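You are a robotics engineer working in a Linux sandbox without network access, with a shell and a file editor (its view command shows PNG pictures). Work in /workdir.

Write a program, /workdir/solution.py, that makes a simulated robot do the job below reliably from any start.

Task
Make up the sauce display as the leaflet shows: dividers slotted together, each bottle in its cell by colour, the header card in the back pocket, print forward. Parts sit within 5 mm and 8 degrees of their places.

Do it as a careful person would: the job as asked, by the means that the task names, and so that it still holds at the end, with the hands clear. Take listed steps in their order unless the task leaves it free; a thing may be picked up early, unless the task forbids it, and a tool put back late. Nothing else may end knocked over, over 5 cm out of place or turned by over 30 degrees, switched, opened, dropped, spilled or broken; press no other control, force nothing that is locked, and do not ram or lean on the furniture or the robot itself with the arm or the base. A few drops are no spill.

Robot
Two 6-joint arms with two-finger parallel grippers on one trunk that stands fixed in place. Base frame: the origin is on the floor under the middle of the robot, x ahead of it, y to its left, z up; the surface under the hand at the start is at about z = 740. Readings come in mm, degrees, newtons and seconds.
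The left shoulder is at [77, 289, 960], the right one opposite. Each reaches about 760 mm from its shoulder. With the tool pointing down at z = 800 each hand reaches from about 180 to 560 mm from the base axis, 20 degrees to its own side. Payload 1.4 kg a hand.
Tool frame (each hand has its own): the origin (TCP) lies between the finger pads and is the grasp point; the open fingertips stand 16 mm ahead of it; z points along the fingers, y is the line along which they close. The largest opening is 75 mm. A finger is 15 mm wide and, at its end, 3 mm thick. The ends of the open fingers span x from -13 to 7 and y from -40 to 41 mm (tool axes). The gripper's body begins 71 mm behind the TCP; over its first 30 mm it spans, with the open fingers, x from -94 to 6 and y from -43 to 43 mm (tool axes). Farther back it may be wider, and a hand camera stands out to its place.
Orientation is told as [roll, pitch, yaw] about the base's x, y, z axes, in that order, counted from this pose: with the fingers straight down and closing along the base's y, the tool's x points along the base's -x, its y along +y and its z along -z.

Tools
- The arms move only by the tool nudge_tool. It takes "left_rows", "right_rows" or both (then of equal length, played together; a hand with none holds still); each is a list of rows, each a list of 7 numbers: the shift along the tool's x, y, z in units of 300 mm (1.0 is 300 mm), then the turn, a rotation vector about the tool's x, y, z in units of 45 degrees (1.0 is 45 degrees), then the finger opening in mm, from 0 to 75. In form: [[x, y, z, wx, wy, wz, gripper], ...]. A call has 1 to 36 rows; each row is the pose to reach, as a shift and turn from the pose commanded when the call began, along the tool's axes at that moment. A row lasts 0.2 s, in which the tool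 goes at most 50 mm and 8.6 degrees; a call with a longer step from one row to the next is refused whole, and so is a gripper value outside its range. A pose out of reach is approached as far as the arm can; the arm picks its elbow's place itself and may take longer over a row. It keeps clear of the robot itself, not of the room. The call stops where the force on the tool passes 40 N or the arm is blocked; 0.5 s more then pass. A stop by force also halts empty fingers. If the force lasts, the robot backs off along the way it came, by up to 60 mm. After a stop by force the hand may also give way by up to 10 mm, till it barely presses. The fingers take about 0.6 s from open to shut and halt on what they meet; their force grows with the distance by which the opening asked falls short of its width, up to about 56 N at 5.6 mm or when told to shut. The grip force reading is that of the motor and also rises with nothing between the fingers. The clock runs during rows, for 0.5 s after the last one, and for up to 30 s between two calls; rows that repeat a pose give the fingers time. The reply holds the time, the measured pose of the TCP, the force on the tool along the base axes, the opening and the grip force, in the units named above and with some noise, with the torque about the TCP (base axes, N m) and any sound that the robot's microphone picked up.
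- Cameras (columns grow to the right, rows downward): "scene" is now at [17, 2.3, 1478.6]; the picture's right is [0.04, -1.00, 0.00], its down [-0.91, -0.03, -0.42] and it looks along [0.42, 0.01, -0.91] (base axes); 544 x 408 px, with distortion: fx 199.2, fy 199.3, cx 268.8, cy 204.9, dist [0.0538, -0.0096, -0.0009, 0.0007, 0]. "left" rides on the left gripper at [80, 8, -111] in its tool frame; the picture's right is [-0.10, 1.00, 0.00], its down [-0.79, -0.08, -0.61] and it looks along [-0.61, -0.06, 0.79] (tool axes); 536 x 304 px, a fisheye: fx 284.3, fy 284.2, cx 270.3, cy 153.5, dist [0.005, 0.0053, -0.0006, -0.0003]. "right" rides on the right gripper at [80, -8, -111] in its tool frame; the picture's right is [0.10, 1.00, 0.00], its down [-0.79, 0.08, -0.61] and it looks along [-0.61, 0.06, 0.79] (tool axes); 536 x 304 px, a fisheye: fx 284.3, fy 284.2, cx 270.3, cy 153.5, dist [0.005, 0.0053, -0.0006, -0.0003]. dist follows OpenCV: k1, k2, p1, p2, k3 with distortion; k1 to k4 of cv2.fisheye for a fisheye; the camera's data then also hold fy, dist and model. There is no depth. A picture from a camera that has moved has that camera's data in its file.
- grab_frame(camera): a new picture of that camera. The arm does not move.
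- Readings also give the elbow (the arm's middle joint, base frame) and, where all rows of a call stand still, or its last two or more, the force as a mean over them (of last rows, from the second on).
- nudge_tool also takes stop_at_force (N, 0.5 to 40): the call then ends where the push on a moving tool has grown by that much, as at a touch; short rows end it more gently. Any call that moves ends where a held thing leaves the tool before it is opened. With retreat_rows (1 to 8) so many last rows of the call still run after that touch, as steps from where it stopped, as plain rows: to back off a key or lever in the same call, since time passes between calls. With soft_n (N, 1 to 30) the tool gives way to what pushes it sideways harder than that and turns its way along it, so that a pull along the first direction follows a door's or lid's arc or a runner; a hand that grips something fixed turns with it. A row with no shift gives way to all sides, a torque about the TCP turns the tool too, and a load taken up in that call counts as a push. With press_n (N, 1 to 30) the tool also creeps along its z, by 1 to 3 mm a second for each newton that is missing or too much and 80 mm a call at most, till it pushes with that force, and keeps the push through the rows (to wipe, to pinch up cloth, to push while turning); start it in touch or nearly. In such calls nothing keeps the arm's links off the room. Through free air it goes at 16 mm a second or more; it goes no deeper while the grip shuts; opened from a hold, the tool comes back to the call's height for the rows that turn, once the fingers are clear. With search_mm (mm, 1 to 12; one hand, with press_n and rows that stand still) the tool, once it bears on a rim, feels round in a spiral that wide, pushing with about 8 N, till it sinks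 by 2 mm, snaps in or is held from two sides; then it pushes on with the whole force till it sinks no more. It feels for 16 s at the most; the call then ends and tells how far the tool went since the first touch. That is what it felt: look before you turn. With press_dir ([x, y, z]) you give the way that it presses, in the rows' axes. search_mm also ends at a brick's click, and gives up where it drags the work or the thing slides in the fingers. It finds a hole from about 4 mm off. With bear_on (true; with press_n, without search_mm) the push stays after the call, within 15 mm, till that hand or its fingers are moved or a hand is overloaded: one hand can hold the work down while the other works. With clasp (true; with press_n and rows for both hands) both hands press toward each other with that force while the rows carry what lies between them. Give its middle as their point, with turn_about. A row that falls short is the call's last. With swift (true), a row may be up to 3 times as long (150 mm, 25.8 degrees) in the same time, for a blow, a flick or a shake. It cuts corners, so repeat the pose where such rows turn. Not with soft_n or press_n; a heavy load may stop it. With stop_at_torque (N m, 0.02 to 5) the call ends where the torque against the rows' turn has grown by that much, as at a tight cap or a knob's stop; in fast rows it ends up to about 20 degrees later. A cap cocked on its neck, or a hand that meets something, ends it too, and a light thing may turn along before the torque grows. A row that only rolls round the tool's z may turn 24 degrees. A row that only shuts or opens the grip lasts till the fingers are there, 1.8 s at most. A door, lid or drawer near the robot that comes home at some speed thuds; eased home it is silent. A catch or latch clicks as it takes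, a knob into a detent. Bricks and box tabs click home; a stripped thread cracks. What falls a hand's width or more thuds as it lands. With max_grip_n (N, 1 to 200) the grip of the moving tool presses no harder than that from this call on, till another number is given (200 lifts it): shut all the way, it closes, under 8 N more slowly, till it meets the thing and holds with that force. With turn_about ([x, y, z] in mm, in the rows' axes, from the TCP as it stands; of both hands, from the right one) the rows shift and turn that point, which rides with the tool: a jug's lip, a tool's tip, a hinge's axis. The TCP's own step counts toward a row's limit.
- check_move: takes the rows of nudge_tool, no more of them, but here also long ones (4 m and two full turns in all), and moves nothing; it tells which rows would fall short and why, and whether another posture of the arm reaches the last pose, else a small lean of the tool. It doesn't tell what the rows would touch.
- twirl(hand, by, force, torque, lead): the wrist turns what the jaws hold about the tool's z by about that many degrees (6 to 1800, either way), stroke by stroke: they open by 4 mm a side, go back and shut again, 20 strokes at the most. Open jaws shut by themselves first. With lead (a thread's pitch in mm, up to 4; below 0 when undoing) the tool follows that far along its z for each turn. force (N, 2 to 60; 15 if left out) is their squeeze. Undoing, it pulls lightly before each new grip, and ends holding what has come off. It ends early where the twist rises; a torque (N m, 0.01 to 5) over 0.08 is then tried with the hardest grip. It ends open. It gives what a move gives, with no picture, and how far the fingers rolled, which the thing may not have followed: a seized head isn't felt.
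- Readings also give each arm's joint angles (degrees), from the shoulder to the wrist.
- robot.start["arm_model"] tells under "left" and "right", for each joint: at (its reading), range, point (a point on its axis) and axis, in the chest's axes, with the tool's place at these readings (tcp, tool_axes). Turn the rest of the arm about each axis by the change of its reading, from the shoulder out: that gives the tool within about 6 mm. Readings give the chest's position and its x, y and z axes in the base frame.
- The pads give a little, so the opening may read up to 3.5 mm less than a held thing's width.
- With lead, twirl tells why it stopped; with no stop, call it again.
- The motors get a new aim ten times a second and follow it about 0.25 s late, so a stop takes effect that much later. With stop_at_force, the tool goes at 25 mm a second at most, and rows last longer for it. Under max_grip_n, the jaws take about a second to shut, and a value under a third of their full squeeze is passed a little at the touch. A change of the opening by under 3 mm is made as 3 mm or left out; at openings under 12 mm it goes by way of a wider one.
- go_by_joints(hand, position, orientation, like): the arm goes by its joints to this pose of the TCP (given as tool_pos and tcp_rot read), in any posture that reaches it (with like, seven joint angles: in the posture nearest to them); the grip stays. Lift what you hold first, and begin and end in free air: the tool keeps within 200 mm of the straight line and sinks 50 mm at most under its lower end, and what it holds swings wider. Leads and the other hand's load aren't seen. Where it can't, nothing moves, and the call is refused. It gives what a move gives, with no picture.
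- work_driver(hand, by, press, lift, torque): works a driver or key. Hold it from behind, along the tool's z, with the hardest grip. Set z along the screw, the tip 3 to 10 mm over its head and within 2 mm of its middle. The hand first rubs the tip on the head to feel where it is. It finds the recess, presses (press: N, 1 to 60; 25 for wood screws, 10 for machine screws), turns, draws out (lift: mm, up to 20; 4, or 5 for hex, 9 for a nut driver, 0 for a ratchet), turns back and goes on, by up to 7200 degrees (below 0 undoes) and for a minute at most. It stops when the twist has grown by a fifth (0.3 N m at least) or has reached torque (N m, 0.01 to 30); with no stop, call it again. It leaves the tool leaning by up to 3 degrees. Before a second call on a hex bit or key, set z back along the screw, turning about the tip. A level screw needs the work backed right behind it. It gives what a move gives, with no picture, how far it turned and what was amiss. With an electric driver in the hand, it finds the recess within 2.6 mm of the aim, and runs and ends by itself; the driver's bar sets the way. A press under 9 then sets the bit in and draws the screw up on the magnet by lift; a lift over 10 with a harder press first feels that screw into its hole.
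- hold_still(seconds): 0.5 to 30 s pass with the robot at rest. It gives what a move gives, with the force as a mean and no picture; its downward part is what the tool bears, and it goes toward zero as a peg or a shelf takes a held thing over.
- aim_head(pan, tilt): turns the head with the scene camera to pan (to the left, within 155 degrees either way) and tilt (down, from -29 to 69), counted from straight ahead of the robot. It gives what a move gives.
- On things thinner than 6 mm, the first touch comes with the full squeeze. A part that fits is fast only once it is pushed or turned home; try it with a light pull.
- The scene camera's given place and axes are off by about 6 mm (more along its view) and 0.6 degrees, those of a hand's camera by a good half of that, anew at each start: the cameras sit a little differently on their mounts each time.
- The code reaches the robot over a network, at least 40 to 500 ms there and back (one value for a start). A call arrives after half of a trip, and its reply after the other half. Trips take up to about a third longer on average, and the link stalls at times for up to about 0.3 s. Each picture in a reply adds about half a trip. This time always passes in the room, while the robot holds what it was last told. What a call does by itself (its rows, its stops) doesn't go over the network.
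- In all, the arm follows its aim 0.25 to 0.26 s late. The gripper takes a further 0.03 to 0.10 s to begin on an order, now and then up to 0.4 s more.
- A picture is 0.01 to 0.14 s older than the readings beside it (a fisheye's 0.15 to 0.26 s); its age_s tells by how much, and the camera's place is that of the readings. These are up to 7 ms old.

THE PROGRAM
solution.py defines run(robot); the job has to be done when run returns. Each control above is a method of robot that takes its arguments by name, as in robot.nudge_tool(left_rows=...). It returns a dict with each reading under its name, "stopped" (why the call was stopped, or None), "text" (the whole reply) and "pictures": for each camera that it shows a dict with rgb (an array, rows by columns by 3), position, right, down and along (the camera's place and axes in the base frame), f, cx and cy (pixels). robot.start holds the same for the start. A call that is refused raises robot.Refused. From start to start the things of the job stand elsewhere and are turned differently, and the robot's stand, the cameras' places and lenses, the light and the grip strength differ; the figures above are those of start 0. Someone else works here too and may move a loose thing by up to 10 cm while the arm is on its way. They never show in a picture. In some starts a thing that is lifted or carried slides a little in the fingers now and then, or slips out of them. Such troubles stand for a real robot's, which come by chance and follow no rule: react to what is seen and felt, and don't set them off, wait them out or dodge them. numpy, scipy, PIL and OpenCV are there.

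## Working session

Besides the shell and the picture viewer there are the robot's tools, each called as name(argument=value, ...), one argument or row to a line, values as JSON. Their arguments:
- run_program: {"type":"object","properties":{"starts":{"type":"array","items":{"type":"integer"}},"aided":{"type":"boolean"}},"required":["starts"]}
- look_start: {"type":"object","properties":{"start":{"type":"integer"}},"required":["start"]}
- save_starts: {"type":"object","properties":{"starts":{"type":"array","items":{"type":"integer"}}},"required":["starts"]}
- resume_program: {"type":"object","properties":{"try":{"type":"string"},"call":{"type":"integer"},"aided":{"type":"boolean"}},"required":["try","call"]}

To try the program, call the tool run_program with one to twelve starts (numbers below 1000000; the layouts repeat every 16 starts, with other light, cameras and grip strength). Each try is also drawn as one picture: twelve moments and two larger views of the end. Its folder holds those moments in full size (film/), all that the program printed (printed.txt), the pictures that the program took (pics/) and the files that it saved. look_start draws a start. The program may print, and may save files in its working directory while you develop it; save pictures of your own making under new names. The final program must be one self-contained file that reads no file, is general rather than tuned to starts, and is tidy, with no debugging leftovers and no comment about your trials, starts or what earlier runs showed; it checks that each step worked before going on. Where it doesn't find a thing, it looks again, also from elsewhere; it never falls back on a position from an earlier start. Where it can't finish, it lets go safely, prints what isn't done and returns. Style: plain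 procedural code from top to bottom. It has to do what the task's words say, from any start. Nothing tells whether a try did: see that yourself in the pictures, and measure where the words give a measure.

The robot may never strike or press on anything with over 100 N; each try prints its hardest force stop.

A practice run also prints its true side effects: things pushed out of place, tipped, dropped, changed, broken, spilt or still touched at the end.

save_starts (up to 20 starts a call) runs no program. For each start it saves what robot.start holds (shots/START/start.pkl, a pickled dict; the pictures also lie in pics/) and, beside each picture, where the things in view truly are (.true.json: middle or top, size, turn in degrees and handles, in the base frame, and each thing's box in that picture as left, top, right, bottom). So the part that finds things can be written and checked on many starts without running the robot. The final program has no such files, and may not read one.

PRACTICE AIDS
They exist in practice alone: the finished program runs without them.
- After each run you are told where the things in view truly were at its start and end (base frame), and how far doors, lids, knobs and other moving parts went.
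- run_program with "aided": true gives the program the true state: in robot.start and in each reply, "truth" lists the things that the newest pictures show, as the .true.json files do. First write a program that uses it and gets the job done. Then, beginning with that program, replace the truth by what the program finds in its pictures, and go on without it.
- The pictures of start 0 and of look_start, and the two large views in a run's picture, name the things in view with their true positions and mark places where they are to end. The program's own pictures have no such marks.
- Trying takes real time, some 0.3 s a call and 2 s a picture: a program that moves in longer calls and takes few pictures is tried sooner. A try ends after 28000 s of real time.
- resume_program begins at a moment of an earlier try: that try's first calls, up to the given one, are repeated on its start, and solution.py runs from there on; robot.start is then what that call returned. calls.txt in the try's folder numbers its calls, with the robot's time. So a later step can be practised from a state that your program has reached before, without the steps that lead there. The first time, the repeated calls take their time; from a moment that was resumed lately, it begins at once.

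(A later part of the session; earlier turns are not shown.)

run_program(
  starts=[150,151,152,153,154,155,156,157,158,159,160,161],
)

```text
start 150: the program ran to its end; ended at 1229 s after 788 calls; force stops 0; side effects: none; picture: runs/032_start150/film.png
truly, at the start (base frame, mm): long divider middle [435.0, 0.0, 780.0], turned -90.0 degrees; short divider middle [660.0, 250.0, 780.0], turned 0.0 degrees; short divider middle [660.0, 195.0, 780.0], turned 0.0 degrees; short divider middle [660.0, -195.0, 780.0], turned 0.0 degrees; short divider middle [660.0, -250.0, 780.0], turned 0.0 degrees; header card middle [690.0, 0.0, 838.0], turned -90.0 degrees; red sauce bottle middle [394.0, 304.0, 796.0], turned 53.0 degrees; red sauce bottle middle [533.0, 164.0, 796.0], turned -80.0 degrees; green sauce bottle middle [467.0, 169.0, 796.0], turned -64.0 degrees; green sauce bottle middle [533.0, 402.0, 796.0], turned -70.0 degrees; yellow sauce bottle middle [393.0, -307.0, 796.0], turned 13.0 degrees; yellow sauce bottle middle [523.0, 241.0, 796.0], turned -94.0 degrees; green sauce bottle middle [530.0, -181.0, 796.0], turned -136.0 degrees; green sauce bottle middle [522.0, -366.0, 796.0], turned -136.0 degrees; red sauce bottle middle [418.0, -226.0, 796.0], turned -121.0 degrees; red sauce bottle middle [517.0, -302.0, 796.0], turned 90.0 degrees
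truly, at the end (base frame, mm): long divider middle [565.0, 0.0, 784.0], turned -90.0 degrees; short divider middle [565.0, 23.0, 784.0], turned 0.0 degrees; short divider middle [565.0, 70.0, 784.0], turned 0.0 degrees; short divider middle [565.0, -24.0, 784.0], turned 0.0 degrees; short divider middle [565.0, -71.0, 784.0], turned 0.0 degrees; header card middle [617.0, 0.0, 842.0], turned -90.0 degrees; red sauce bottle middle [590.0, 93.0, 806.0], turned -52.0 degrees; red sauce bottle middle [541.0, 95.0, 806.0], turned -95.0 degrees; green sauce bottle middle [542.0, 46.0, 806.0], turned -80.0 degrees; green sauce bottle middle [590.0, 45.0, 806.0], turned -85.0 degrees; yellow sauce bottle middle [541.0, 1.0, 806.0], turned 74.0 degrees; yellow sauce bottle middle [588.0, -1.0, 806.0], turned -64.0 degrees; green sauce bottle middle [591.0, -48.0, 806.0], turned -106.0 degrees; green sauce bottle middle [543.0, -47.0, 806.0], turned -136.0 degrees; red sauce bottle middle [588.0, -97.0, 806.0], turned -31.0 degrees; red sauce bottle middle [544.0, -94.0, 806.0], turned 89.0 degrees

start 151: the program ran to its end; ended at 1281 s after 758 calls; force stops 0; side effects: none; picture: runs/032_start151/film.png
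truly, at the start (base frame, mm): long divider middle [385.0, 0.0, 780.0], turned -90.0 degrees; short divider middle [610.0, 250.0, 780.0], turned 0.0 degrees; short divider middle [610.0, 195.0, 780.0], turned 0.0 degrees; short divider middle [610.0, -195.0, 780.0], turned 0.0 degrees; short divider middle [610.0, -250.0, 780.0], turned 0.0 degrees; header card middle [640.0, 0.0, 838.0], turned -90.0 degrees; red sauce bottle middle [346.0, 291.0, 796.0], turned -99.0 degrees; red sauce bottle middle [483.0, 201.0, 796.0], turned 29.0 degrees; green sauce bottle middle [379.0, 212.0, 796.0], turned 164.0 degrees; green sauce bottle middle [556.0, 343.0, 796.0], turned -29.0 degrees; yellow sauce bottle middle [419.0, -278.0, 796.0], turned 178.0 degrees; yellow sauce bottle middle [456.0, 293.0, 796.0], turned -112.0 degrees; green sauce bottle middle [450.0, -199.0, 796.0], turned 167.0 degrees; green sauce bottle middle [499.0, -361.0, 796.0], turned -31.0 degrees; red sauce bottle middle [311.0, -83.0, 796.0], turned -67.0 degrees; red sauce bottle middle [505.0, -262.0, 796.0], turned -94.0 degrees
truly, at the end (base frame, mm): long divider middle [515.0, 0.0, 784.0], turned -90.0 degrees; short divider middle [515.0, 70.0, 784.0], turned 0.0 degrees; short divider middle [515.0, 23.0, 784.0], turned 0.0 degrees; short divider middle [515.0, -24.0, 784.0], turned -1.0 degrees; short divider middle [515.0, -71.0, 784.0], turned 0.0 degrees; header card middle [567.0, -2.0, 842.0], turned -90.0 degrees; red sauce bottle middle [492.0, 94.0, 806.0], turned -114.0 degrees; red sauce bottle middle [538.0, 96.0, 806.0], turned -61.0 degrees; green sauce bottle middle [492.0, 47.0, 806.0], turned -166.0 degrees; green sauce bottle middle [541.0, 46.0, 806.0],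 turned -89.0 degrees; yellow sauce bottle middle [493.0, -1.0, 806.0], turned 148.0 degrees; yellow sauce bottle middle [541.0, -2.0, 806.0], turned -112.0 degrees; green sauce bottle middle [492.0, -46.0, 806.0], turned -104.0 degrees; green sauce bottle middle [541.0, -46.0, 806.0], turned 14.0 degrees; red sauce bottle middle [539.0, -95.0, 806.0], turned -67.0 degrees; red sauce bottle middle [491.0, -95.0, 806.0], turned -80.0 degrees

start 152: the program ran to its end; ended at 1518 s after 915 calls; force stops 0; side effects: none; picture: runs/032_start152/film.png
truly, at the start (base frame, mm): long divider middle [385.0, 150.0, 780.0], turned -90.0 degrees; short divider middle [610.0, 400.0, 780.0], turned 0.0 degrees; short divider middle [610.0, 345.0, 780.0], turned 0.0 degrees; short divider middle [610.0, -45.0, 780.0], turned 0.0 degrees; short divider middle [610.0, -100.0, 780.0], turned 0.0 degrees; header card middle [640.0, 150.0, 838.0], turned -90.0 degrees; red sauce bottle middle [457.0, 403.0, 796.0], turned 33.0 degrees; red sauce bottle middle [522.0, 357.0, 796.0], turned -2.0 degrees; green sauce bottle middle [452.0, 324.0, 796.0], turned 87.0 degrees; green sauce bottle middle [362.0, 508.0, 796.0], turned 126.0 degrees; yellow sauce bottle middle [361.0, -152.0, 796.0], turned 150.0 degrees; yellow sauce bottle middle [630.0, 498.0, 796.0], turned -121.0 degrees; green sauce bottle middle [498.0, -44.0, 796.0], turned -87.0 degrees; green sauce bottle middle [581.0, -256.0, 796.0], turned 121.0 degrees; red sauce bottle middle [341.0, 59.0, 796.0], turned 158.0 degrees; red sauce bottle middle [381.0, -57.0, 796.0], turned -62.0 degrees
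truly, at the end (base frame, mm): long divider middle [516.0, 149.0, 784.0], turned -90.0 degrees; short divider middle [516.0, 173.0, 784.0], turned -1.0 degrees; short divider middle [516.0, 220.0, 784.0], turned 0.0 degrees; short divider middle [516.0, 126.0, 784.0], turned 1.0 degrees; short divider middle [515.0, 79.0, 784.0], turned 2.0 degrees; header card middle [565.0, 149.0, 842.0], turned -90.0 degrees; red sauce bottle middle [491.0, 244.0, 806.0], turned 3.0 degrees; red sauce bottle middle [539.0, 245.0, 806.0], turned -62.0 degrees; green sauce bottle middle [492.0, 196.0, 806.0], turned 12.0 degrees; green sauce bottle middle [539.0, 195.0, 806.0], turned 66.0 degrees; yellow sauce bottle middle [492.0, 150.0, 806.0], turned -165.0 degrees; yellow sauce bottle middle [538.0, 149.0, 806.0], turned -152.0 degrees; green sauce bottle middle [492.0, 103.0, 806.0], turned -102.0 degrees; green sauce bottle middle [539.0, 104.0, 806.0], turned 136.0 degrees; red sauce bottle middle [540.0, 58.0, 806.0], turned 113.0 degrees; red sauce bottle middle [491.0, 54.0, 806.0], turned -92.0 degrees

start 153: the program ran to its end; ended at 1240 s after 806 calls; force stops 0; side effects: none; picture: runs/032_start153/film.png
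truly, at the start (base frame, mm): long divider middle [385.0, -50.0, 780.0], turned -90.0 degrees; short divider middle [610.0, 200.0, 780.0], turned 0.0 degrees; short divider middle [610.0, 145.0, 780.0], turned 0.0 degrees; short divider middle [610.0, -245.0, 780.0], turned 0.0 degrees; short divider middle [610.0, -300.0, 780.0], turned 0.0 degrees; header card middle [640.0, -50.0, 838.0], turned -90.0 degrees; red sauce bottle middle [447.0, 126.0, 796.0], turned -101.0 degrees; red sauce bottle middle [521.0, 143.0, 796.0], turned 114.0 degrees; green sauce bottle middle [351.0, 147.0, 796.0], turned 131.0 degrees; green sauce bottle middle [406.0, 244.0, 796.0], turned 118.0 degrees; yellow sauce bottle middle [456.0, -406.0, 796.0], turned 62.0 degrees; yellow sauce bottle middle [548.0, 239.0, 796.0], turned -91.0 degrees; green sauce bottle middle [485.0, -256.0, 796.0], turned -57.0 degrees; green sauce bottle middle [591.0, -354.0, 796.0], turned -120.0 degrees; red sauce bottle middle [395.0, -239.0, 796.0], turned -179.0 degrees; red sauce bottle middle [421.0, -327.0, 796.0], turned -104.0 degrees
truly, at the end (base frame, mm): long divider middle [515.0, -50.0, 784.0], turned -90.0 degrees; short divider middle [515.0, -27.0, 784.0], turned 0.0 degrees; short divider middle [515.0, 21.0, 784.0], turned 0.0 degrees; short divider middle [515.0, -121.0, 784.0], turned 0.0 degrees; short divider middle [515.0, -74.0, 784.0], turned 3.0 degrees; header card middle [566.0, -49.0, 842.0], turned -90.0 degrees; red sauce bottle middle [539.0, 45.0, 806.0], turned -176.0 degrees; red sauce bottle middle [491.0, 44.0, 806.0], turned 115.0 degrees; green sauce bottle middle [491.0, -5.0, 806.0], turned 146.0 degrees; green sauce bottle middle [538.0, -5.0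, 806.0], turned 102.0 degrees; yellow sauce bottle middle [539.0, -49.0, 806.0], turned 137.0 degrees; yellow sauce bottle middle [491.0, -50.0, 806.0], turned -61.0 degrees; green sauce bottle middle [492.0, -97.0, 806.0], turned -42.0 degrees; green sauce bottle middle [539.0, -96.0, 806.0], turned 1.0 degrees; red sauce bottle middle [492.0, -145.0, 806.0], turned -179.0 degrees; red sauce bottle middle [538.0, -144.0, 806.0], turned -59.0 degrees

start 154: the program ran to its end; ended at 1524 s after 793 calls; force stops 0; side effects: none; picture: runs/032_start154/film.png
truly, at the start (base frame, mm): long divider middle [335.0, 150.0, 780.0], turned -90.0 degrees; short divider middle [560.0, 400.0, 780.0], turned 0.0 degrees; short divider middle [560.0, 345.0, 780.0], turned 0.0 degrees; short divider middle [560.0, -45.0, 780.0], turned 0.0 degrees; short divider middle [560.0, -100.0, 780.0], turned 0.0 degrees; header card middle [590.0, 150.0, 838.0], turned -90.0 degrees; red sauce bottle middle [313.0, 437.0, 796.0], turned -55.0 degrees; red sauce bottle middle [449.0, 333.0, 796.0], turned 177.0 degrees; green sauce bottle middle [305.0, 321.0, 796.0], turned 55.0 degrees; green sauce bottle middle [418.0, 521.0, 796.0], turned 12.0 degrees; yellow sauce bottle middle [353.0, -114.0, 796.0], turned -117.0 degrees; yellow sauce bottle middle [470.0, 427.0, 796.0], turned -69.0 degrees; green sauce bottle middle [455.0, -31.0, 796.0], turned 168.0 degrees; green sauce bottle middle [523.0, -214.0, 796.0], turned -151.0 degrees; red sauce bottle middle [318.0, -11.0, 796.0], turned 92.0 degrees; red sauce bottle middle [461.0, -121.0, 796.0], turned 107.0 degrees
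truly, at the end (base frame, mm): long divider middle [465.0, 150.0, 784.0], turned -90.0 degrees; short divider middle [466.0, 173.0, 784.0], turned 0.0 degrees; short divider middle [466.0, 221.0, 784.0], turned 0.0 degrees; short divider middle [465.0, 78.0, 784.0], turned 0.0 degrees; short divider middle [465.0, 126.0, 784.0], turned 1.0 degrees; header card middle [518.0, 148.0, 842.0], turned -90.0 degrees; red sauce bottle middle [442.0, 245.0, 806.0], turned -85.0 degrees; red sauce bottle middle [487.0, 243.0, 806.0], turned 57.0 degrees; green sauce bottle middle [441.0, 197.0, 806.0], turned 11.0 degrees; green sauce bottle middle [489.0, 195.0, 806.0], turned -81.0 degrees; yellow sauce bottle middle [443.0, 150.0, 806.0], turned -160.0 degrees; yellow sauce bottle middle [488.0, 149.0, 806.0], turned -129.0 degrees; green sauce bottle middle [443.0, 104.0, 806.0], turned 150.0 degrees; green sauce bottle middle [491.0, 105.0, 806.0], turned -61.0 degrees; red sauce bottle middle [441.0, 56.0, 806.0], turned 32.0 degrees; red sauce bottle middle [487.0, 54.0, 806.0], turned 152.0 degrees

start 155: the program ran to its end; ended at 1390 s after 813 calls; force stops 0; side effects: none; picture: runs/032_start155/film.png
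truly, at the start (base frame, mm): long divider middle [385.0, 0.0, 780.0], turned -90.0 degrees; short divider middle [610.0, 250.0, 780.0], turned 0.0 degrees; short divider middle [610.0, 195.0, 780.0], turned 0.0 degrees; short divider middle [610.0, -195.0, 780.0], turned 0.0 degrees; short divider middle [610.0, -250.0, 780.0], turned 0.0 degrees; header card middle [640.0, 0.0, 838.0], turned -90.0 degrees; red sauce bottle middle [449.0, 292.0, 796.0], turned -116.0 degrees; red sauce bottle middle [525.0, 201.0, 796.0], turned 114.0 degrees; green sauce bottle middle [371.0, 162.0, 796.0], turned 129.0 degrees; green sauce bottle middle [379.0, 244.0, 796.0], turned -91.0 degrees; yellow sauce bottle middle [409.0, -287.0, 796.0], turned 131.0 degrees; yellow sauce bottle middle [538.0, 345.0, 796.0], turned -158.0 degrees; green sauce bottle middle [470.0, -172.0, 796.0], turned -104.0 degrees; green sauce bottle middle [359.0, -369.0, 796.0], turned 157.0 degrees; red sauce bottle middle [362.0, -186.0, 796.0], turned 52.0 degrees; red sauce bottle middle [486.0, -283.0, 796.0], turned 84.0 degrees
truly, at the end (base frame, mm): long divider middle [515.0, 0.0, 784.0], turned -90.0 degrees; short divider middle [516.0, 24.0, 784.0], turned 0.0 degrees; short divider middle [516.0, 71.0, 784.0], turned 0.0 degrees; short divider middle [516.0, -24.0, 784.0], turned -1.0 degrees; short divider middle [515.0, -71.0, 784.0], turned -2.0 degrees; header card middle [565.0, 1.0, 842.0], turned -90.0 degrees; red sauce bottle middle [491.0, 95.0, 806.0], turned -131.0 degrees; red sauce bottle middle [540.0, 95.0, 806.0], turned 39.0 degrees; green sauce bottle middle [538.0, 47.0, 806.0], turned 144.0 degrees; green sauce bottle middle [492.0, 47.0, 806.0],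 turned -120.0 degrees; yellow sauce bottle middle [492.0, 0.0, 806.0], turned 117.0 degrees; yellow sauce bottle middle [541.0, -2.0, 806.0], turned 176.0 degrees; green sauce bottle middle [491.0, -47.0, 806.0], turned -122.0 degrees; green sauce bottle middle [539.0, -46.0, 806.0], turned -172.0 degrees; red sauce bottle middle [490.0, -95.0, 806.0], turned 37.0 degrees; red sauce bottle middle [539.0, -95.0, 806.0], turned 159.0 degrees
green: a move ended early: stopped in row 5 (right hand): the held thing left the tool; the commanded pose is now the measured one
green: a move ended early: stopped in row 5 (right hand): the held thing left the tool; the commanded pose is now the measured one

start 156: the program ran to its end; ended at 1378 s after 758 calls; force stops 0; side effects: none; picture: runs/032_start156/film.png
truly, at the start (base frame, mm): long divider middle [335.0, 0.0, 780.0], turned -90.0 degrees; short divider middle [560.0, 250.0, 780.0], turned 0.0 degrees; short divider middle [560.0, 195.0, 780.0], turned 0.0 degrees; short divider middle [560.0, -195.0, 780.0], turned 0.0 degrees; short divider middle [560.0, -250.0, 780.0], turned 0.0 degrees; header card middle [590.0, 0.0, 838.0], turned -90.0 degrees; red sauce bottle middle [336.0, 303.0, 796.0], turned 122.0 degrees; red sauce bottle middle [476.0, 177.0, 796.0], turned -95.0 degrees; green sauce bottle middle [376.0, 130.0, 796.0], turned -168.0 degrees; green sauce bottle middle [410.0, 376.0, 796.0], turned 33.0 degrees; yellow sauce bottle middle [465.0, -341.0, 796.0], turned 121.0 degrees; yellow sauce bottle middle [424.0, 292.0, 796.0], turned -112.0 degrees; green sauce bottle middle [471.0, -183.0, 796.0], turned -66.0 degrees; green sauce bottle middle [642.0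, -310.0, 796.0], turned 35.0 degrees; red sauce bottle middle [338.0, -180.0, 796.0], turned 35.0 degrees; red sauce bottle middle [398.0, -298.0, 796.0], turned -86.0 degrees
truly, at the end (base frame, mm): long divider middle [466.0, 1.0, 784.0], turned -90.0 degrees; short divider middle [465.0, 71.0, 784.0], turned 0.0 degrees; short divider middle [465.0, 25.0, 784.0], turned 0.0 degrees; short divider middle [465.0, -23.0, 784.0], turned 3.0 degrees; short divider middle [465.0, -71.0, 784.0], turned 0.0 degrees; header card middle [517.0, -1.0, 842.0], turned -90.0 degrees; red sauce bottle middle [442.0, 95.0, 806.0], turned 122.0 degrees; red sauce bottle middle [488.0, 93.0, 806.0], turned -155.0 degrees; green sauce bottle middle [490.0, 47.0, 806.0], turned 147.0 degrees; green sauce bottle middle [440.0, 47.0, 806.0], turned -54.0 degrees; yellow sauce bottle middle [488.0, 2.0, 806.0], turned -179.0 degrees; yellow sauce bottle middle [444.0, 1.0, 806.0], turned -67.0 degrees; green sauce bottle middle [490.0, -45.0, 806.0], turned 39.0 degrees; green sauce bottle middle [442.0, -47.0, 806.0], turned 80.0 degrees; red sauce bottle middle [440.0, -95.0, 806.0], turned 20.0 degrees; red sauce bottle middle [489.0, -92.0, 806.0], turned -11.0 degrees

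start 157: the program ran to its end; ended at 1224 s after 771 calls; force stops 0; side effects: none; picture: runs/032_start157/film.png
truly, at the start (base frame, mm): long divider middle [385.0, 0.0, 780.0], turned -90.0 degrees; short divider middle [610.0, 250.0, 780.0], turned 0.0 degrees; short divider middle [610.0, 195.0, 780.0], turned 0.0 degrees; short divider middle [610.0, -195.0, 780.0], turned 0.0 degrees; short divider middle [610.0, -250.0, 780.0], turned 0.0 degrees; header card middle [640.0, 0.0, 838.0], turned -90.0 degrees; red sauce bottle middle [408.0, 270.0, 796.0], turned -163.0 degrees; red sauce bottle middle [520.0, 235.0, 796.0], turned -122.0 degrees; green sauce bottle middle [374.0, 199.0, 796.0], turned -141.0 degrees; green sauce bottle middle [422.0, 362.0, 796.0], turned -101.0 degrees; yellow sauce bottle middle [384.0, -320.0, 796.0], turned -159.0 degrees; yellow sauce bottle middle [589.0, 333.0, 796.0], turned -117.0 degrees; green sauce bottle middle [485.0, -171.0, 796.0], turned -85.0 degrees; green sauce bottle middle [491.0, -406.0, 796.0], turned 13.0 degrees; red sauce bottle middle [355.0, -159.0, 796.0], turned -31.0 degrees; red sauce bottle middle [374.0, -241.0, 796.0], turned 52.0 degrees
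truly, at the end (base frame, mm): long divider middle [516.0, 0.0, 784.0], turned -90.0 degrees; short divider middle [515.0, 23.0, 784.0], turned -2.0 degrees; short divider middle [515.0, 71.0, 784.0], turned 0.0 degrees; short divider middle [515.0, -23.0, 784.0], turned 3.0 degrees; short divider middle [515.0, -72.0, 784.0], turned 0.0 degrees; header card middle [567.0, -2.0, 842.0], turned -90.0 degrees; red sauce bottle middle [490.0, 93.0, 806.0], turned -178.0 degrees; red sauce bottle middle [538.0, 93.0, 806.0], turned -137.0 degrees; green sauce bottle middle [492.0, 46.0, 806.0], turned 144.0 degrees; green sauce bottle middle [538.0, 45.0, 806.0], turned -161.0 degrees; yellow sauce bottle middle [493.0, 0.0, 806.0], turned -84.0 degrees; yellow sauce bottle middle [540.0, 0.0, 806.0], turned -117.0 degrees; green sauce bottle middle [494.0, -47.0, 806.0], turned -100.0 degrees; green sauce bottle middle [539.0, -44.0, 806.0], turned 103.0 degrees; red sauce bottle middle [539.0, -94.0, 806.0], turned 44.0 degrees; red sauce bottle middle [491.0, -96.0, 806.0], turned 51.0 degrees

start 158: the program ran to its end; ended at 1263 s after 793 calls; force stops 0; side effects: none; picture: runs/032_start158/film.png
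truly, at the start (base frame, mm): long divider middle [435.0, -50.0, 780.0], turned -90.0 degrees; short divider middle [660.0, 200.0, 780.0], turned 0.0 degrees; short divider middle [660.0, 145.0, 780.0], turned 0.0 degrees; short divider middle [660.0, -245.0, 780.0], turned 0.0 degrees; short divider middle [660.0, -300.0, 780.0], turned 0.0 degrees; header card middle [690.0, -50.0, 838.0], turned -90.0 degrees; red sauce bottle middle [429.0, 293.0, 796.0], turned 71.0 degrees; red sauce bottle middle [520.0, 144.0, 796.0], turned -109.0 degrees; green sauce bottle middle [420.0, 175.0, 796.0], turned -178.0 degrees; green sauce bottle middle [502.0, 337.0, 796.0], turned -56.0 degrees; yellow sauce bottle middle [389.0, -361.0, 796.0], turned 92.0 degrees; yellow sauce bottle middle [696.0, 275.0, 796.0], turned 74.0 degrees; green sauce bottle middle [528.0, -246.0, 796.0], turned 159.0 degrees; green sauce bottle middle [540.0, -408.0, 796.0], turned -94.0 degrees; red sauce bottle middle [410.0, -224.0, 796.0], turned -112.0 degrees; red sauce bottle middle [531.0, -326.0, 796.0], turned 102.0 degrees
truly, at the end (base frame, mm): long divider middle [565.0, -50.0, 784.0], turned -90.0 degrees; short divider middle [566.0, 21.0, 784.0], turned 0.0 degrees; short divider middle [566.0, -26.0, 784.0], turned -1.0 degrees; short divider middle [566.0, -74.0, 784.0], turned 0.0 degrees; short divider middle [566.0, -121.0, 784.0], turned 0.0 degrees; header card middle [617.0, -50.0, 842.0], turned -90.0 degrees; red sauce bottle middle [540.0, 43.0, 806.0], turned 86.0 degrees; red sauce bottle middle [588.0, 44.0, 806.0], turned 176.0 degrees; green sauce bottle middle [589.0, -5.0, 806.0], turned 107.0 degrees; green sauce bottle middle [541.0, -3.0, 806.0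], turned -131.0 degrees; yellow sauce bottle middle [590.0, -49.0, 806.0], turned 92.0 degrees; yellow sauce bottle middle [542.0, -50.0, 806.0], turned 45.0 degrees; green sauce bottle middle [542.0, -98.0, 806.0], turned -141.0 degrees; green sauce bottle middle [588.0, -97.0, 806.0], turned -48.0 degrees; red sauce bottle middle [590.0, -144.0, 806.0], turned -97.0 degrees; red sauce bottle middle [542.0, -144.0, 806.0], turned 147.0 degrees

start 159: the program ran to its end; ended at 1335 s after 754 calls; force stops 0; side effects: none; picture: runs/032_start159/film.png
truly, at the start (base frame, mm): long divider middle [335.0, 100.0, 780.0], turned -90.0 degrees; short divider middle [560.0, 350.0, 780.0], turned 0.0 degrees; short divider middle [560.0, 295.0, 780.0], turned 0.0 degrees; short divider middle [560.0, -95.0, 780.0], turned 0.0 degrees; short divider middle [560.0, -150.0, 780.0], turned 0.0 degrees; header card middle [590.0, 100.0, 838.0], turned -90.0 degrees; red sauce bottle middle [320.0, 343.0, 796.0], turned 96.0 degrees; red sauce bottle middle [465.0, 311.0, 796.0], turned -103.0 degrees; green sauce bottle middle [367.0, 257.0, 796.0], turned 14.0 degrees; green sauce bottle middle [387.0, 347.0, 796.0], turned 59.0 degrees; yellow sauce bottle middle [328.0, -167.0, 796.0], turned -100.0 degrees; yellow sauce bottle middle [340.0, 419.0, 796.0], turned 135.0 degrees; green sauce bottle middle [430.0, -73.0, 796.0], turned -69.0 degrees; green sauce bottle middle [568.0, -236.0, 796.0], turned -85.0 degrees; red sauce bottle middle [338.0, -99.0, 796.0], turned -114.0 degrees; red sauce bottle middle [474.0, -146.0, 796.0], turned -83.0 degrees
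truly, at the end (base frame, mm): long divider middle [465.0, 100.0, 784.0], turned -90.0 degrees; short divider middle [465.0, 123.0, 784.0], turned -1.0 degrees; short divider middle [465.0, 170.0, 784.0], turned -1.0 degrees; short divider middle [466.0, 28.0, 784.0], turned 1.0 degrees; short divider middle [466.0, 76.0, 784.0], turned 1.0 degrees; header card middle [517.0, 100.0, 842.0], turned -90.0 degrees; red sauce bottle middle [441.0, 194.0, 806.0], turned 66.0 degrees; red sauce bottle middle [488.0, 192.0, 806.0], turned -178.0 degrees; green sauce bottle middle [488.0, 145.0, 806.0], turned -92.0 degrees; green sauce bottle middle [443.0, 146.0, 806.0], turned 44.0 degrees; yellow sauce bottle middle [443.0, 99.0, 806.0], turned -160.0 degrees; yellow sauce bottle middle [489.0, 98.0, 806.0], turned 14.0 degrees; green sauce bottle middle [442.0, 53.0, 806.0], turned -54.0 degrees; green sauce bottle middle [488.0, 54.0, 806.0], turned -25.0 degrees; red sauce bottle middle [441.0, 4.0, 806.0], turned -144.0 degrees; red sauce bottle middle [488.0, 5.0, 806.0], turned -38.0 degrees

start 160: the program ran to its end; ended at 1408 s after 753 calls; force stops 0; side effects: none; picture: runs/032_start160/film.png
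truly, at the start (base frame, mm): long divider middle [335.0, 0.0, 780.0], turned -90.0 degrees; short divider middle [560.0, 250.0, 780.0], turned 0.0 degrees; short divider middle [560.0, 195.0, 780.0], turned 0.0 degrees; short divider middle [560.0, -195.0, 780.0], turned 0.0 degrees; short divider middle [560.0, -250.0, 780.0], turned 0.0 degrees; header card middle [590.0, 0.0, 838.0], turned -90.0 degrees; red sauce bottle middle [296.0, 321.0, 796.0], turned 138.0 degrees; red sauce bottle middle [453.0, 165.0, 796.0], turned -80.0 degrees; green sauce bottle middle [330.0, 227.0, 796.0], turned 64.0 degrees; green sauce bottle middle [504.0, 392.0, 796.0], turned -19.0 degrees; yellow sauce bottle middle [360.0, -342.0, 796.0], turned 110.0 degrees; yellow sauce bottle middle [468.0, 279.0, 796.0], turned -118.0 degrees; green sauce bottle middle [454.0, -191.0, 796.0], turned -95.0 degrees; green sauce bottle middle [568.0, -394.0, 796.0], turned -22.0 degrees; red sauce bottle middle [358.0, -215.0, 796.0], turned -60.0 degrees; red sauce bottle middle [444.0, -329.0, 796.0], turned 129.0 degrees
truly, at the end (base frame, mm): long divider middle [466.0, 1.0, 784.0], turned -90.0 degrees; short divider middle [465.0, 24.0, 784.0], turned -2.0 degrees; short divider middle [465.0, 72.0, 784.0], turned -1.0 degrees; short divider middle [465.0, -23.0, 784.0], turned 1.0 degrees; short divider middle [465.0, -71.0, 784.0], turned 0.0 degrees; header card middle [517.0, -1.0, 842.0], turned -90.0 degrees; red sauce bottle middle [442.0, 95.0, 806.0], turned 79.0 degrees; red sauce bottle middle [489.0, 94.0, 806.0], turned -95.0 degrees; green sauce bottle middle [443.0, 47.0, 806.0], turned 79.0 degrees; green sauce bottle middle [489.0, 45.0, 806.0], turned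 -109.0 degrees; yellow sauce bottle middle [442.0, 1.0, 806.0], turned 115.0 degrees; yellow sauce bottle middle [489.0, 0.0, 806.0], turned -118.0 degrees; green sauce bottle middle [441.0, -48.0, 806.0], turned -95.0 degrees; green sauce bottle middle [489.0, -45.0, 806.0], turned 53.0 degrees; red sauce bottle middle [442.0, -95.0, 806.0], turned -60.0 degrees; red sauce bottle middle [487.0, -94.0, 806.0], turned 175.0 degrees

start 161: the program ran to its end; ended at 1507 s after 794 calls; force stops 0; side effects: none; picture: runs/032_start161/film.png
truly, at the start (base frame, mm): long divider middle [385.0, 100.0, 780.0], turned -90.0 degrees; short divider middle [610.0, 350.0, 780.0], turned 0.0 degrees; short divider middle [610.0, 295.0, 780.0], turned 0.0 degrees; short divider middle [610.0, -95.0, 780.0], turned 0.0 degrees; short divider middle [610.0, -150.0, 780.0], turned 0.0 degrees; header card middle [640.0, 100.0, 838.0], turned -90.0 degrees; red sauce bottle middle [474.0, 349.0, 796.0], turned -64.0 degrees; red sauce bottle middle [506.0, 264.0, 796.0], turned 14.0 degrees; green sauce bottle middle [364.0, 318.0, 796.0], turned 65.0 degrees; green sauce bottle middle [355.0, 393.0, 796.0], turned 178.0 degrees; yellow sauce bottle middle [399.0, -196.0, 796.0], turned 3.0 degrees; yellow sauce bottle middle [626.0, 415.0, 796.0], turned 153.0 degrees; green sauce bottle middle [442.0, -79.0, 796.0], turned 85.0 degrees; green sauce bottle middle [603.0, -233.0, 796.0], turned -145.0 degrees; red sauce bottle middle [349.0, -85.0, 796.0], turned -168.0 degrees; red sauce bottle middle [517.0, -102.0, 796.0], turned -72.0 degrees
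truly, at the end (base frame, mm): long divider middle [515.0, 99.0, 784.0], turned -89.0 degrees; short divider middle [515.0, 123.0, 784.0], turned -4.0 degrees; short divider middle [515.0, 170.0, 784.0], turned 0.0 degrees; short divider middle [515.0, 76.0, 784.0], turned 4.0 degrees; short divider middle [516.0, 28.0, 784.0], turned 4.0 degrees; header card middle [567.0, 99.0, 842.0], turned -90.0 degrees; red sauce bottle middle [538.0, 195.0, 806.0], turned -94.0 degrees; red sauce bottle middle [491.0, 195.0, 806.0], turned 61.0 degrees; green sauce bottle middle [492.0, 147.0, 806.0], turned 50.0 degrees; green sauce bottle middle [539.0, 144.0, 806.0], turned 28.0 degrees; yellow sauce bottle middle [491.0, 101.0, 806.0], turned -42.0 degrees; yellow sauce bottle middle [538.0, 99.0, 806.0], turned 122.0 degrees; green sauce bottle middle [494.0, 52.0, 806.0], turned 160.0 degrees; green sauce bottle middle [541.0, 55.0, 806.0], turned -85.0 degrees; red sauce bottle middle [491.0, 4.0, 806.0], turned 162.0 degrees; red sauce bottle middle [540.0, 7.0, 806.0], turned -72.0 degrees
```

View /workdir/runs/032_start155/film.png

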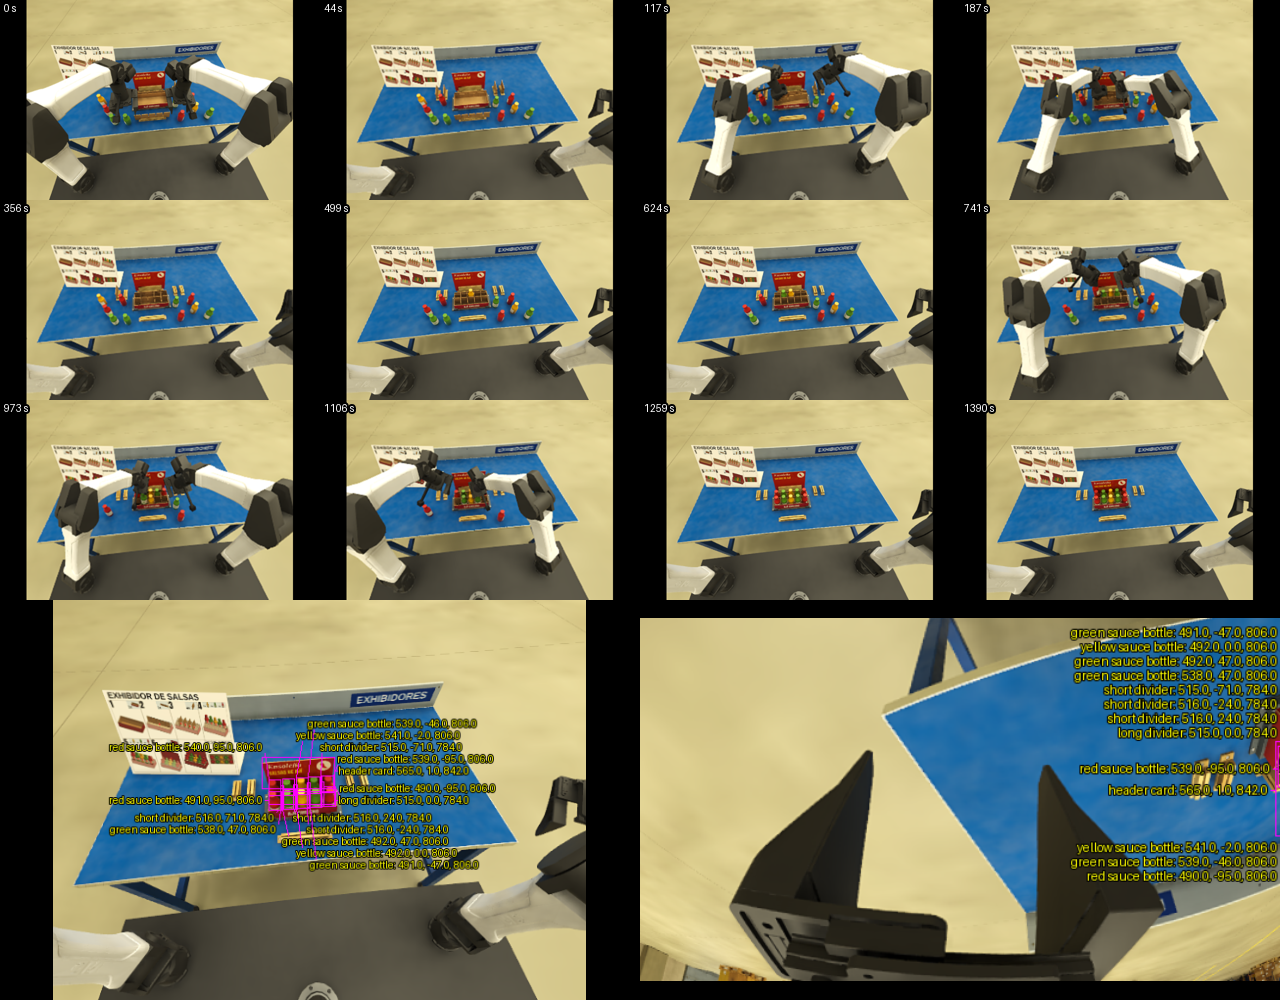

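```bash
cd /workdir; cmp solution.py runs/032_start155/solution.py && echo same; cat runs/032_start1*/printed.txt | cut -c1-120; grep -n -i "#.*\(start\|trial\|run\b\|earlier\)" solution.py; grep -n "print(" solution.py
```

```text
same
green: a move ended early: stopped in row 5 (right hand): the held thing left the tool; the commanded pose is now the me
green: a move ended early: stopped in row 5 (right hand): the held thing left the tool; the commanded pose is now the me
1642:            print(f"{kind}: {trouble}")
1688:        print(f"Stopped: {trouble}. Not in the tray: {', '.join(kind for kind, _, _ in steps)}")
1694:        print(f"The hands are not clear: {trouble}")
```

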